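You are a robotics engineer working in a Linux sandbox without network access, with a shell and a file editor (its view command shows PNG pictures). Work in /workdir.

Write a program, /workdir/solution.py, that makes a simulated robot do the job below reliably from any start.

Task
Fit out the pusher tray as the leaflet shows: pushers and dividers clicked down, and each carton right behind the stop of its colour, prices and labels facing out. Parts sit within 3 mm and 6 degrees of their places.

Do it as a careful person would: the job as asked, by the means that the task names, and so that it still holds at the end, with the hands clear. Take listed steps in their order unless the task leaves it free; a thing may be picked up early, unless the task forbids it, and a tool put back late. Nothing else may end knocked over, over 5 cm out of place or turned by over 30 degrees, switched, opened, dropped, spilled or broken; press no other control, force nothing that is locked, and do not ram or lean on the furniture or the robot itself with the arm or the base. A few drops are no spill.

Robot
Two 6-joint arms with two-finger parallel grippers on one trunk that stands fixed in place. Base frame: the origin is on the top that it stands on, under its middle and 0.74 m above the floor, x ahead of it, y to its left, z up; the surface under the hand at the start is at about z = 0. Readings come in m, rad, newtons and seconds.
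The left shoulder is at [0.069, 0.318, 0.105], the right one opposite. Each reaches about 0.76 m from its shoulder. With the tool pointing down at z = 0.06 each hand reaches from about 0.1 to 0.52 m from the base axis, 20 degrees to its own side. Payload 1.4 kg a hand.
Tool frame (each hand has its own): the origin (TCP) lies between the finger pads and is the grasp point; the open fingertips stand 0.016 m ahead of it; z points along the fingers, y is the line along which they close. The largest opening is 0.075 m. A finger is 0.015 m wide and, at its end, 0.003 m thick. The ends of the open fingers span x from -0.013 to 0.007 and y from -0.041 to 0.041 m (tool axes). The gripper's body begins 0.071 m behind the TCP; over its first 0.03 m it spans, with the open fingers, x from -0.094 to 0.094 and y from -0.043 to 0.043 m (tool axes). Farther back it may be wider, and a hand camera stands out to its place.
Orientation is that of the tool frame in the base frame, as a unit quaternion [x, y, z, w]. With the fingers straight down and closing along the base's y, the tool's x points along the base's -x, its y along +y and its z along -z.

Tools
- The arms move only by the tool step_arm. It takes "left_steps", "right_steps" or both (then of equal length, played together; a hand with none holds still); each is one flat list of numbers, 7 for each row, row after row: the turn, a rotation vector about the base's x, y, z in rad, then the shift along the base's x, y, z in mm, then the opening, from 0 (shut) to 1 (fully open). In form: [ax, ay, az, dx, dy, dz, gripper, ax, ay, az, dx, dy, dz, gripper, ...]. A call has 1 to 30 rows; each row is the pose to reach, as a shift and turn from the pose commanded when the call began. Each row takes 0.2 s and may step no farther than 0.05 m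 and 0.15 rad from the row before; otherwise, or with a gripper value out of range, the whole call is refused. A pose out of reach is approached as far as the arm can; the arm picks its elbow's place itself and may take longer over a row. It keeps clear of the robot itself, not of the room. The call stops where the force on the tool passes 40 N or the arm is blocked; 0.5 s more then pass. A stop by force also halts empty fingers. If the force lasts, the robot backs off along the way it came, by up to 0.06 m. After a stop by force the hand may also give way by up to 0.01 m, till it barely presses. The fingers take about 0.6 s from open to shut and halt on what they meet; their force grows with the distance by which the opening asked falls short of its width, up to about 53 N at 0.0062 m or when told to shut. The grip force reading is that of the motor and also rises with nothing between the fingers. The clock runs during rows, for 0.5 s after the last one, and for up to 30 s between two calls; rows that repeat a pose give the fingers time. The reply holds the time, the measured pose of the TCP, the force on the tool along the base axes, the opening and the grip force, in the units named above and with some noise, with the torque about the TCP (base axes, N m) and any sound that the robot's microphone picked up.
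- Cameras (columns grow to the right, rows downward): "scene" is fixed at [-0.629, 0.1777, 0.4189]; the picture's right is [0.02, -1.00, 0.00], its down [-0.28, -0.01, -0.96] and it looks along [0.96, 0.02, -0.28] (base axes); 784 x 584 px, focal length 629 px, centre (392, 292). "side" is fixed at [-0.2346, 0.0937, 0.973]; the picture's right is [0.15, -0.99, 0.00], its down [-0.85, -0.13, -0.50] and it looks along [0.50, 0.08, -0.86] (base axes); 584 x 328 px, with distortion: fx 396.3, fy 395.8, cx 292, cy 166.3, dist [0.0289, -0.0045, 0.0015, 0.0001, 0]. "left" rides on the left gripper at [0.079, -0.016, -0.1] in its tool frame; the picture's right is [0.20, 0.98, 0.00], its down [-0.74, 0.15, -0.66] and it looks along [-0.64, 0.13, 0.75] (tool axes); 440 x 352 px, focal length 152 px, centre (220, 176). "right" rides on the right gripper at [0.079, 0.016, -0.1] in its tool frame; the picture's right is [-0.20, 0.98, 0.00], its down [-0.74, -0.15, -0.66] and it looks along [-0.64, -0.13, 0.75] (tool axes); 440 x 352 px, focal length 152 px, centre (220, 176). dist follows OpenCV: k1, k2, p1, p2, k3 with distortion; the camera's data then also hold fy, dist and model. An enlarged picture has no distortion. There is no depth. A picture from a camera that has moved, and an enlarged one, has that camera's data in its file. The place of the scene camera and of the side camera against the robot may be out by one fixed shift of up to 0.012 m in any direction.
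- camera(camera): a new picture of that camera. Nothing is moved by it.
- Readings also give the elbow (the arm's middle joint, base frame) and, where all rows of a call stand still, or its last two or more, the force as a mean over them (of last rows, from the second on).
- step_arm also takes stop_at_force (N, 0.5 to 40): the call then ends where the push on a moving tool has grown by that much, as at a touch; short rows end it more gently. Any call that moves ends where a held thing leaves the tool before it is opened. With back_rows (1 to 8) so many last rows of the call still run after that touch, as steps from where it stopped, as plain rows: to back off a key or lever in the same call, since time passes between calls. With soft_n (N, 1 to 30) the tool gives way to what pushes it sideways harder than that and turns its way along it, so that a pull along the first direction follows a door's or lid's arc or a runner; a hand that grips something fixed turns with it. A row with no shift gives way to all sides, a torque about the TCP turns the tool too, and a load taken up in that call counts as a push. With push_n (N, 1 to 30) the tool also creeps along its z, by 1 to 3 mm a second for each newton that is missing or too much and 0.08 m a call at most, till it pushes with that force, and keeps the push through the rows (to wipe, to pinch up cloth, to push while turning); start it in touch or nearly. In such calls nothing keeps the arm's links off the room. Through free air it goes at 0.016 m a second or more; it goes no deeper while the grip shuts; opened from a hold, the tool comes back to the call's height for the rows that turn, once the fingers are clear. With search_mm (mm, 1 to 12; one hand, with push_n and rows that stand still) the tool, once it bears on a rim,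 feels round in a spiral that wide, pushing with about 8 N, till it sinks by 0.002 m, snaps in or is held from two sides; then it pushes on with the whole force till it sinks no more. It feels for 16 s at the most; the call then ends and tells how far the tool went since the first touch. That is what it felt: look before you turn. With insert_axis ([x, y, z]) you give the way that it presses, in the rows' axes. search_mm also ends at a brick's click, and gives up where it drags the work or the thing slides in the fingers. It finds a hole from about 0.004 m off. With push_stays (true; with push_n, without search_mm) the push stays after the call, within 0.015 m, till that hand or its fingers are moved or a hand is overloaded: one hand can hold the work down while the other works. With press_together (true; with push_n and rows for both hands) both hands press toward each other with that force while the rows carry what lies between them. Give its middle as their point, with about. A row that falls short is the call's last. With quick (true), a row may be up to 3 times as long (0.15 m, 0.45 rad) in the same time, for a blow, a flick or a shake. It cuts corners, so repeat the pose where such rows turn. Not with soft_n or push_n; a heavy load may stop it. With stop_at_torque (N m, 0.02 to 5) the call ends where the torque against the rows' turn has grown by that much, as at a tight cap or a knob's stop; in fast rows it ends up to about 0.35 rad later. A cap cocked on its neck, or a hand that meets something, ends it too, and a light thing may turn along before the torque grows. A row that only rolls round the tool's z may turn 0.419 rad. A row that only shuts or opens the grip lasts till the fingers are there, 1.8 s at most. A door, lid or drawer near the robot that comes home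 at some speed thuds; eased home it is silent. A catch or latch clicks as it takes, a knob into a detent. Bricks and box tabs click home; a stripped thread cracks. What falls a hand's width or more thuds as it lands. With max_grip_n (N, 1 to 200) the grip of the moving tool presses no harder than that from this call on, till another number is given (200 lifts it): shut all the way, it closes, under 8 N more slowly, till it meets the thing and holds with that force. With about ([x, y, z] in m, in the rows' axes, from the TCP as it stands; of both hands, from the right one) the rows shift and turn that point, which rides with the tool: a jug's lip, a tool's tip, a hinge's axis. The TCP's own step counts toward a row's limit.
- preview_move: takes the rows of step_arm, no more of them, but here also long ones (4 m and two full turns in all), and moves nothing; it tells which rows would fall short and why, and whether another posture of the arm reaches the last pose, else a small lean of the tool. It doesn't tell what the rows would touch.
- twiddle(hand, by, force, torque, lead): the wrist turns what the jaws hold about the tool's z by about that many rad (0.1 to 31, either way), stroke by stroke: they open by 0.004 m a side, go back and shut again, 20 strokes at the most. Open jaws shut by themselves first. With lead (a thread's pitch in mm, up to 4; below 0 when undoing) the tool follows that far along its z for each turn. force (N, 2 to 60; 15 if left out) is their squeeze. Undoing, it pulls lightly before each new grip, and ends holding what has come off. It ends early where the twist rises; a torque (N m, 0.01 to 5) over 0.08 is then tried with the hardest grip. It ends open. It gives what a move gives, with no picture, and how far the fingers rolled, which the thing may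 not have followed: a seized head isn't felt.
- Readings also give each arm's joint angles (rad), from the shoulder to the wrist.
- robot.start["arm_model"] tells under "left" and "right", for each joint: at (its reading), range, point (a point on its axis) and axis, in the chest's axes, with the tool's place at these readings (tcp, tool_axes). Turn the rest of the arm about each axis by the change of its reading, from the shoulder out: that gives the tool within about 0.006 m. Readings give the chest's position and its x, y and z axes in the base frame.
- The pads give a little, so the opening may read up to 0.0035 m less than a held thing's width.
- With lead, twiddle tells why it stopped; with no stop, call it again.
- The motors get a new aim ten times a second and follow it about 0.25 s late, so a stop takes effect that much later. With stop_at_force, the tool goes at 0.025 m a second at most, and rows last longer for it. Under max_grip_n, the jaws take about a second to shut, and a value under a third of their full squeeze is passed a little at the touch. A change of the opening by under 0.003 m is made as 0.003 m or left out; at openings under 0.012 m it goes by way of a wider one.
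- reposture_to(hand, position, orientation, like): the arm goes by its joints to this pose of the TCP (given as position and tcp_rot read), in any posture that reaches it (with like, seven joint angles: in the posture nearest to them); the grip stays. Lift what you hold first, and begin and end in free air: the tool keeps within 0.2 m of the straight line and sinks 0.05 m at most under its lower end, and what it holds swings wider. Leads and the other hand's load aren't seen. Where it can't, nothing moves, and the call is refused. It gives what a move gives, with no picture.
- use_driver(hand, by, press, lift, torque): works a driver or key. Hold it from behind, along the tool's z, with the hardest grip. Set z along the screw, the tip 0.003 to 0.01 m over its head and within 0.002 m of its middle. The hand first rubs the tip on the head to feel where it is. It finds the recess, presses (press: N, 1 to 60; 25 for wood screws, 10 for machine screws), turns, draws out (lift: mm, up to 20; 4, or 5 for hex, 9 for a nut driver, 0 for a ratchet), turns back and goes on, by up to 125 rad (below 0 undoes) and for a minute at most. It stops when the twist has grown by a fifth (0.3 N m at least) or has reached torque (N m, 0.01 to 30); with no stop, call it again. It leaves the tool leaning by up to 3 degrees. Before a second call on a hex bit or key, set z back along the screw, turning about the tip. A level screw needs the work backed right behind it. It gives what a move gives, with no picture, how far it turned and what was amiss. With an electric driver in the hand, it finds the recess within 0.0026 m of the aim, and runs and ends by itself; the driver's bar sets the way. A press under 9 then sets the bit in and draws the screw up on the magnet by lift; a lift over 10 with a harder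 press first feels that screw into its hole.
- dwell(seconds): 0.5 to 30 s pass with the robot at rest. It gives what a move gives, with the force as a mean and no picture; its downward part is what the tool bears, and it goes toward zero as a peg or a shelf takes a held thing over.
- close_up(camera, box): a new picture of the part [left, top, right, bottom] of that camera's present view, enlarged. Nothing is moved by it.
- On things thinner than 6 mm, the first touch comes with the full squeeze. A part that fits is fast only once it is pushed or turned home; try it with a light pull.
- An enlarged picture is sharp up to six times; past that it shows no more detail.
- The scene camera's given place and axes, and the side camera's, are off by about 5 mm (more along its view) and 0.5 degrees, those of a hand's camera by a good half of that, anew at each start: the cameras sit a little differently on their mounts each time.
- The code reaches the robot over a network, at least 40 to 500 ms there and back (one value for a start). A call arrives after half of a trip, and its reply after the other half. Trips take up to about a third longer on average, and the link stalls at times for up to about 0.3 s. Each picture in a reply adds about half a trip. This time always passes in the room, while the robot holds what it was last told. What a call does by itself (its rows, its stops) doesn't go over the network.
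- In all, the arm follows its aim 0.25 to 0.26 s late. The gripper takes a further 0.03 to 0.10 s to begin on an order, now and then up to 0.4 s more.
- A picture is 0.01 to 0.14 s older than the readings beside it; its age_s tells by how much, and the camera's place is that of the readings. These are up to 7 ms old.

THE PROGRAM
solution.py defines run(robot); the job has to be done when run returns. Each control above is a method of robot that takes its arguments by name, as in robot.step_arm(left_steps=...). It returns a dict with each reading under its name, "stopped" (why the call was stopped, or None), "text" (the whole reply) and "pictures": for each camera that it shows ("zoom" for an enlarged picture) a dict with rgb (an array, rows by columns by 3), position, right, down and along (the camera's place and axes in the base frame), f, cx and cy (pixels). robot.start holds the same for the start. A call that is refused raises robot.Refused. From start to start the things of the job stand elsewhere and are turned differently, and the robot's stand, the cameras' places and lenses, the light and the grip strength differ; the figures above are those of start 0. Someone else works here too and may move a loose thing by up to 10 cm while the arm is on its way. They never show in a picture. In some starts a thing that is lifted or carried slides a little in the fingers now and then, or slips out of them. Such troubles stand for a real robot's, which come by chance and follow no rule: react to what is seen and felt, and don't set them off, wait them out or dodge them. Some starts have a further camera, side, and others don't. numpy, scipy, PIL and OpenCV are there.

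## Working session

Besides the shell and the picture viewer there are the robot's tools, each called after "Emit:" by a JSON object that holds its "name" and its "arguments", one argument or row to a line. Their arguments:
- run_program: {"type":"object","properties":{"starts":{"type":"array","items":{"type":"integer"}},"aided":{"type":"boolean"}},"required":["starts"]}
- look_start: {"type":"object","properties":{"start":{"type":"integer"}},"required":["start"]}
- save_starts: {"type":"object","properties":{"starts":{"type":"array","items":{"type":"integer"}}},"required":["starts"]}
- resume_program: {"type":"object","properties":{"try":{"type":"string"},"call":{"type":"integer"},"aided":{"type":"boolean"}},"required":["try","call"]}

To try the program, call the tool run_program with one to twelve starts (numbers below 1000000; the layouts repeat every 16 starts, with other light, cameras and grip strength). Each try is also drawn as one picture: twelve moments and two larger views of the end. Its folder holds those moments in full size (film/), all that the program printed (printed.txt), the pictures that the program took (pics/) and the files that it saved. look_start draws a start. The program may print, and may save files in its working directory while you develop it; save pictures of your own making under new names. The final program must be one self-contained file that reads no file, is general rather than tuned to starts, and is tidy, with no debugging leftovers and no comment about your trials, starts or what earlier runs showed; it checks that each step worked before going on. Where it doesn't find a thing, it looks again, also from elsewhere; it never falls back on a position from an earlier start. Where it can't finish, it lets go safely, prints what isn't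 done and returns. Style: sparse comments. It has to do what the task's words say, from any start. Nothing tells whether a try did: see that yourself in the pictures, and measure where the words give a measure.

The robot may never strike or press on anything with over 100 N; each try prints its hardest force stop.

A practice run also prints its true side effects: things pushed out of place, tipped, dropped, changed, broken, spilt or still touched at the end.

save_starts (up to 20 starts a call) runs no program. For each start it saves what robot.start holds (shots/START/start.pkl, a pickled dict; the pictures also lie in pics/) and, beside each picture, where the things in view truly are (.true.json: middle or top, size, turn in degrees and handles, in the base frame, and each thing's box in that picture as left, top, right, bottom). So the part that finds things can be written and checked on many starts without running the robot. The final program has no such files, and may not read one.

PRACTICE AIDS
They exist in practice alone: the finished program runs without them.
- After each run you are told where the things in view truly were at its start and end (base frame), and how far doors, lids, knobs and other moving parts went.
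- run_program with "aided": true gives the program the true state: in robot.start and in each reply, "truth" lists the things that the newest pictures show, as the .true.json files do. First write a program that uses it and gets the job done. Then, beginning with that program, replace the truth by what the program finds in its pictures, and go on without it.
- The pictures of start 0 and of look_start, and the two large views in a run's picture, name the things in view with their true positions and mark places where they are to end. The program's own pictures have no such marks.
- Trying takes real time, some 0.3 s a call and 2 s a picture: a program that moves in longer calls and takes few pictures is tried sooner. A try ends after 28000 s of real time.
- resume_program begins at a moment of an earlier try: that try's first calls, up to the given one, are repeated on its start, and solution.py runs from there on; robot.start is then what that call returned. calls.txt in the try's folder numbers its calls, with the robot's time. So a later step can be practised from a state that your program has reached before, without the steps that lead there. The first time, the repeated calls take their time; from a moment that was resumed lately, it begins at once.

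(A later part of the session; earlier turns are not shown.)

View /workdir/v.png

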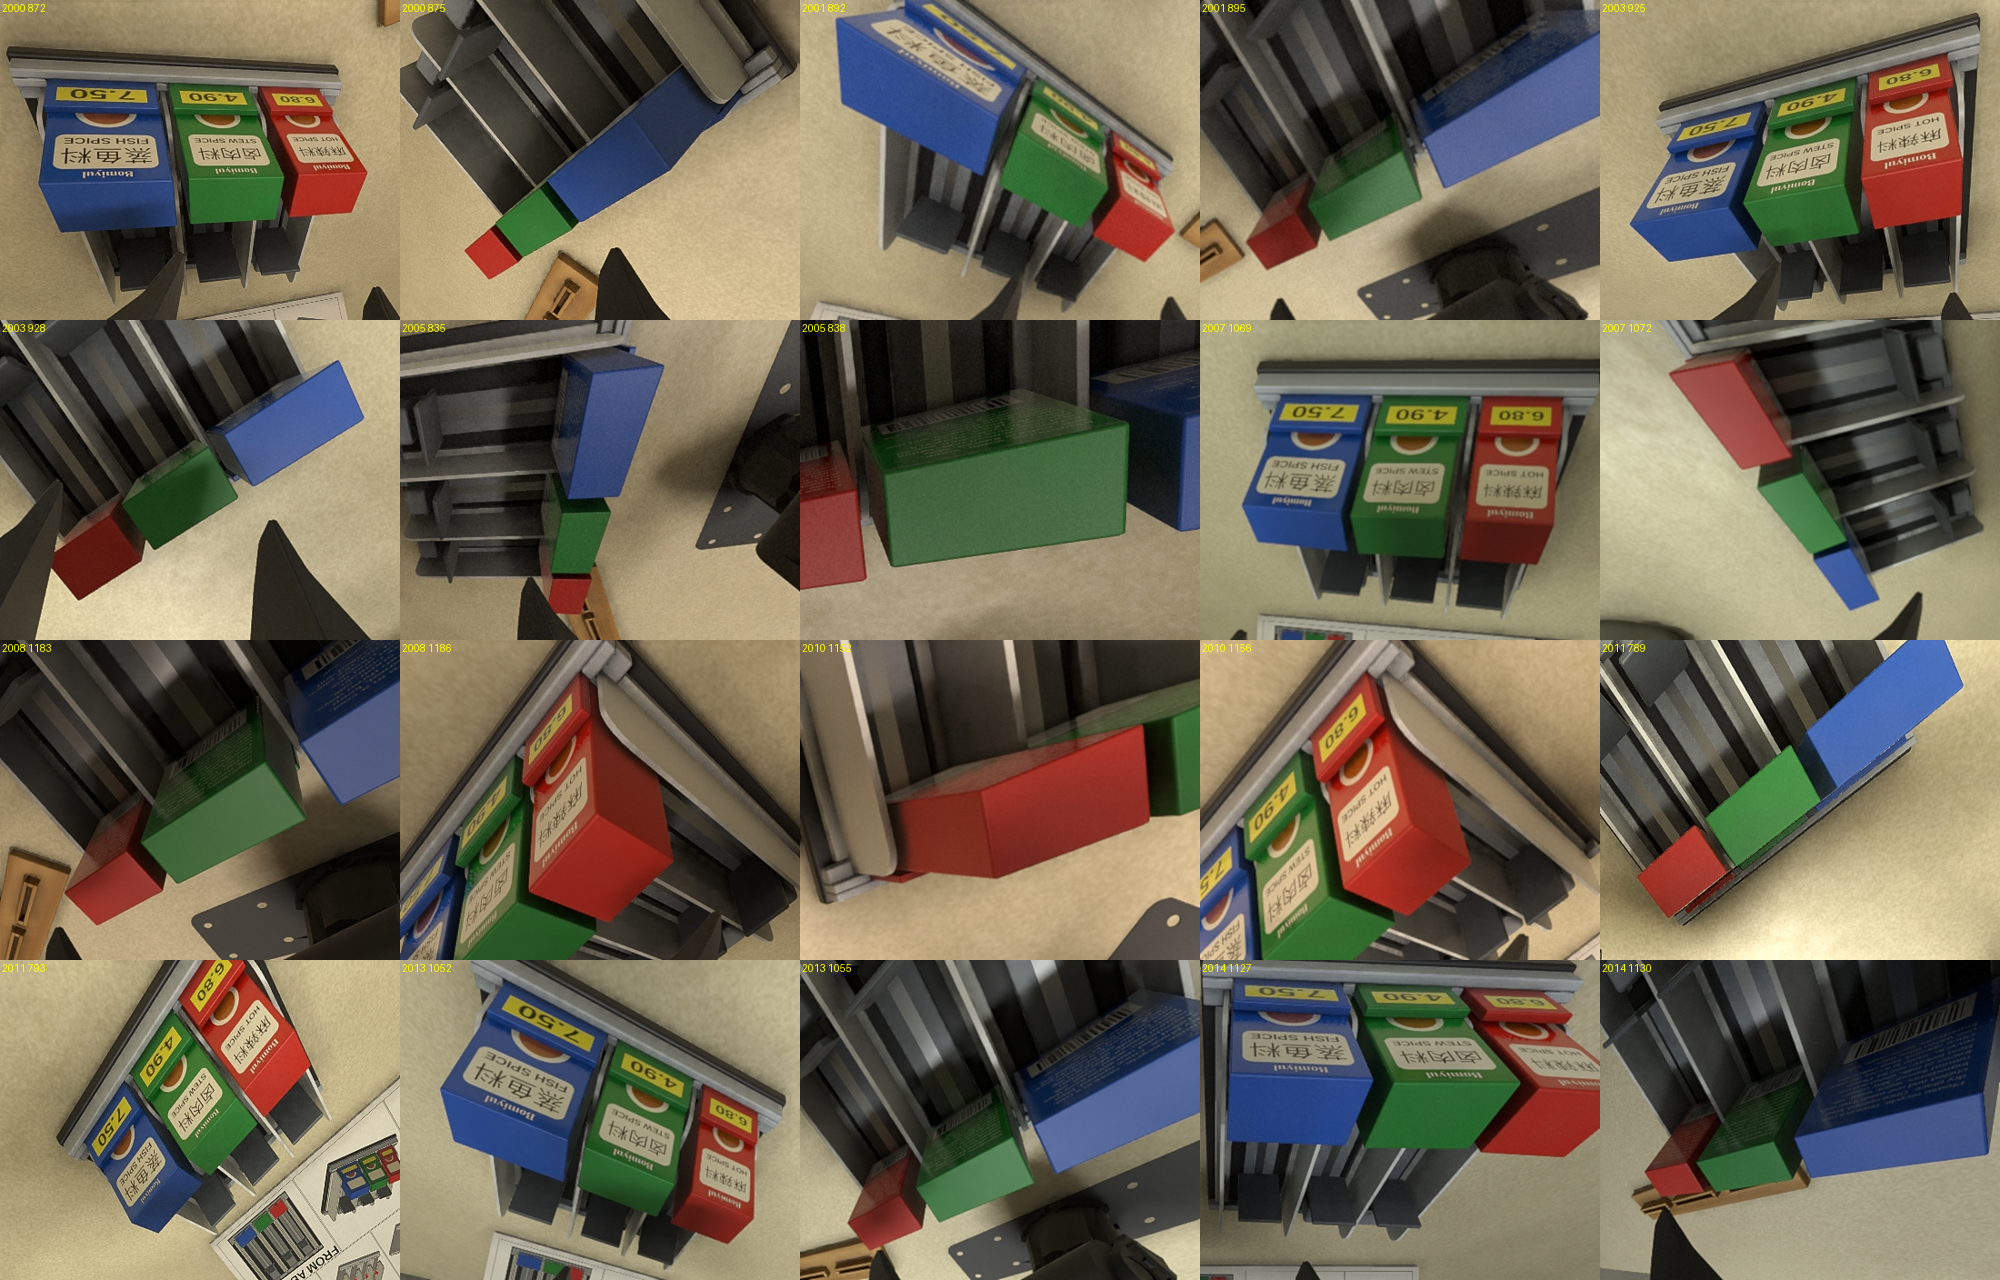

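View /workdir/v2.png

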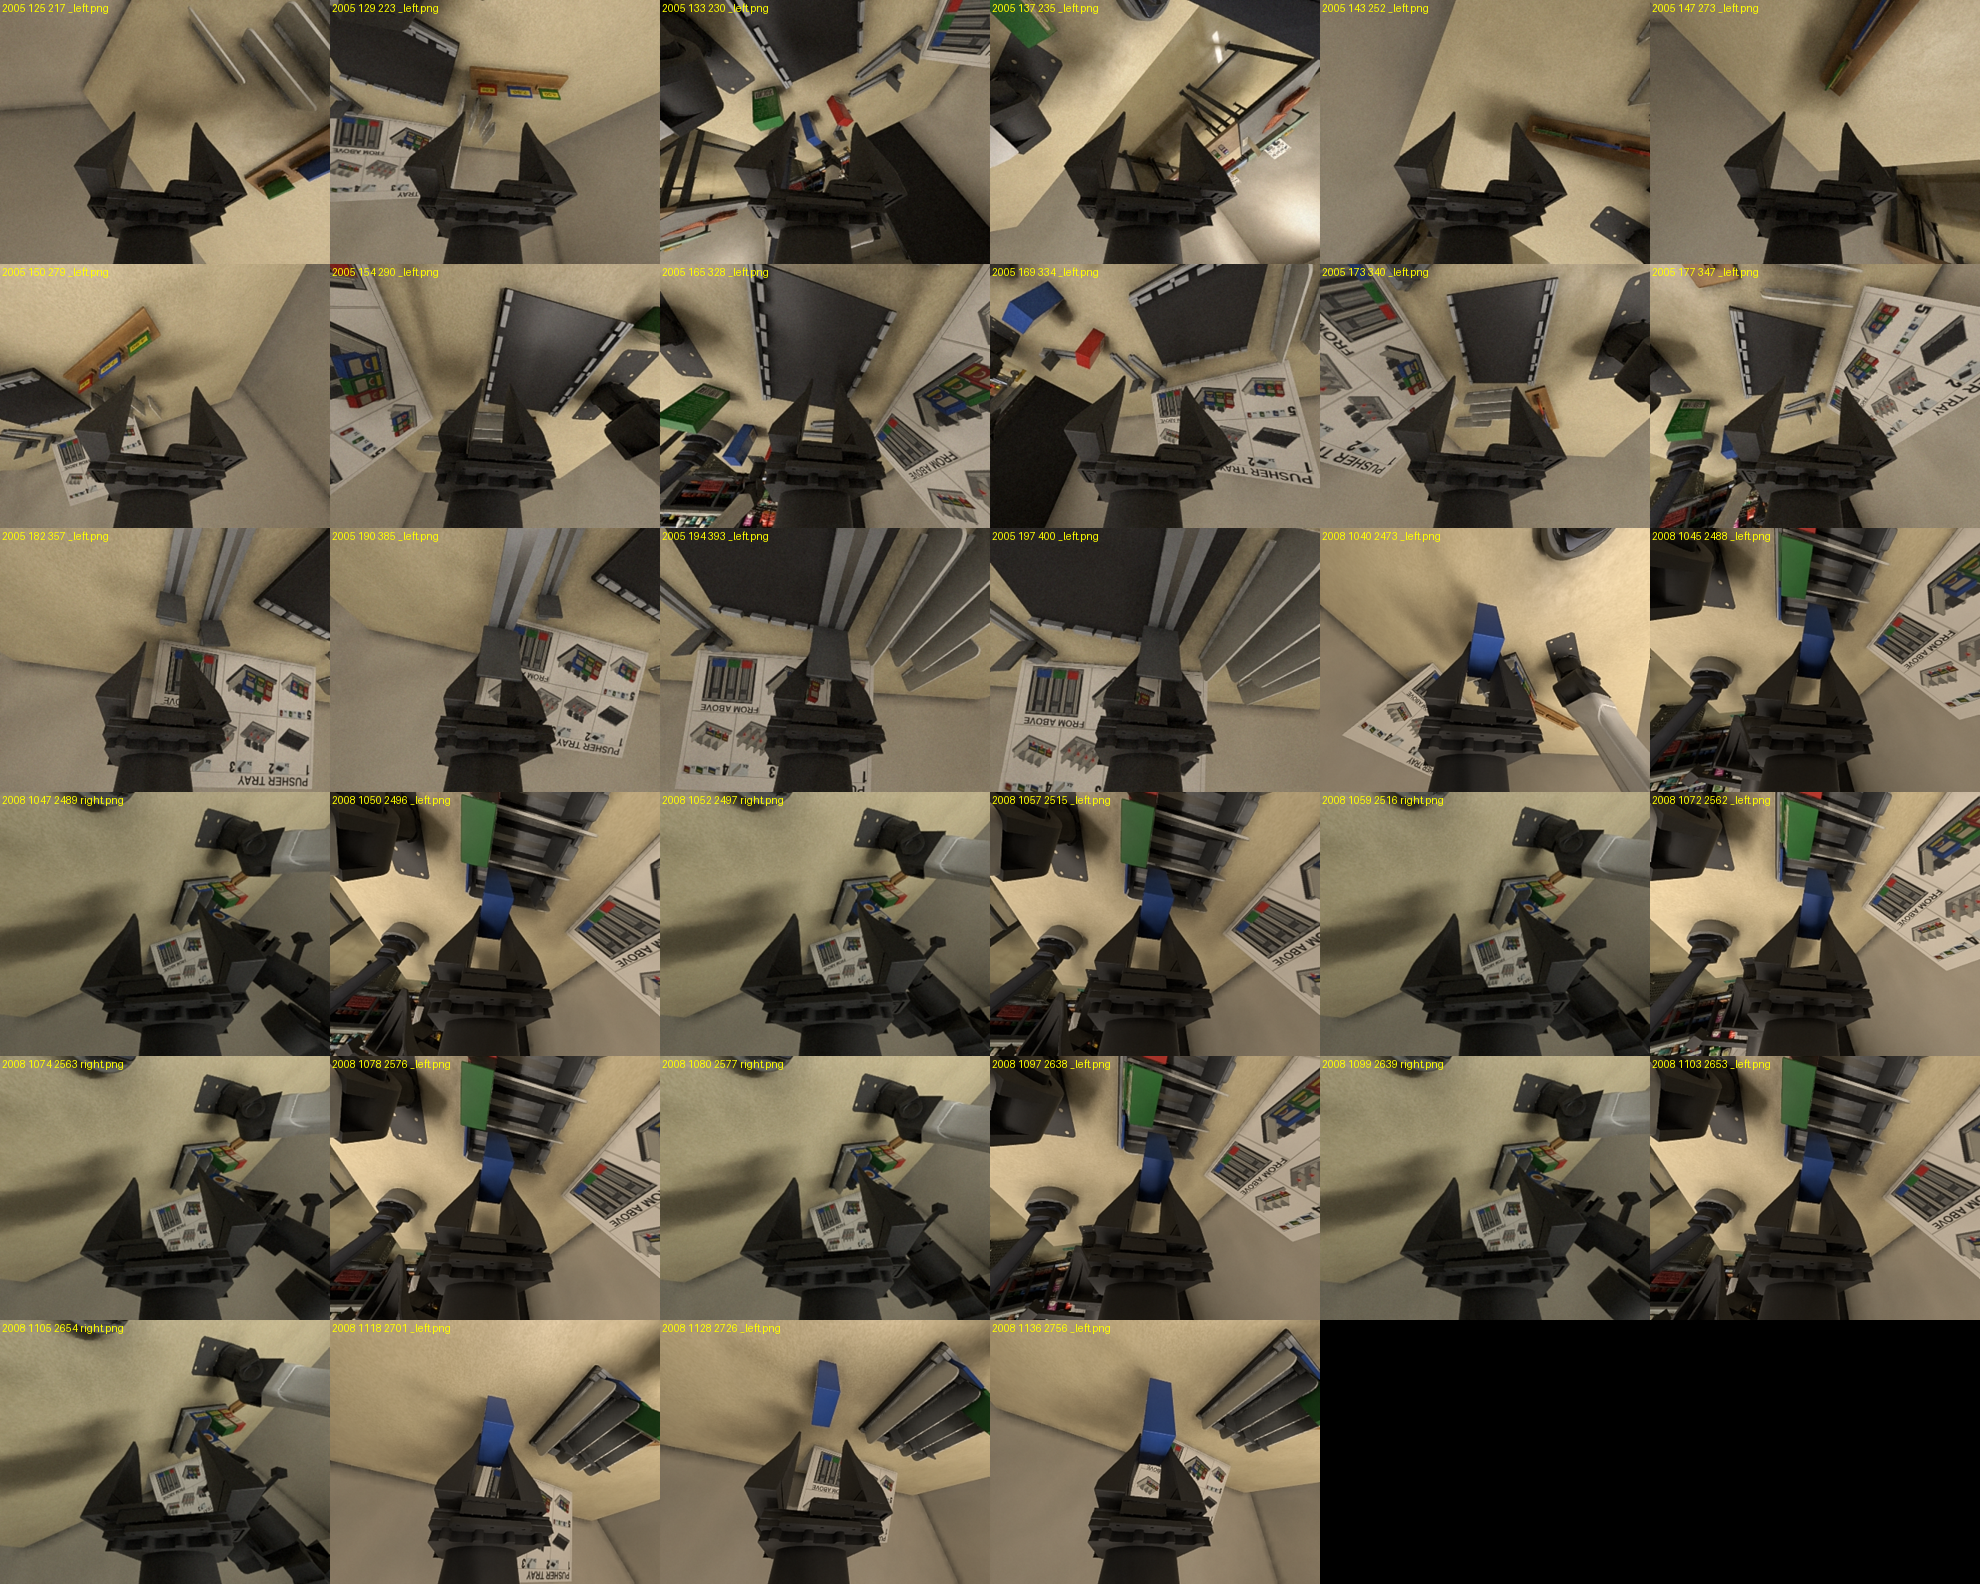

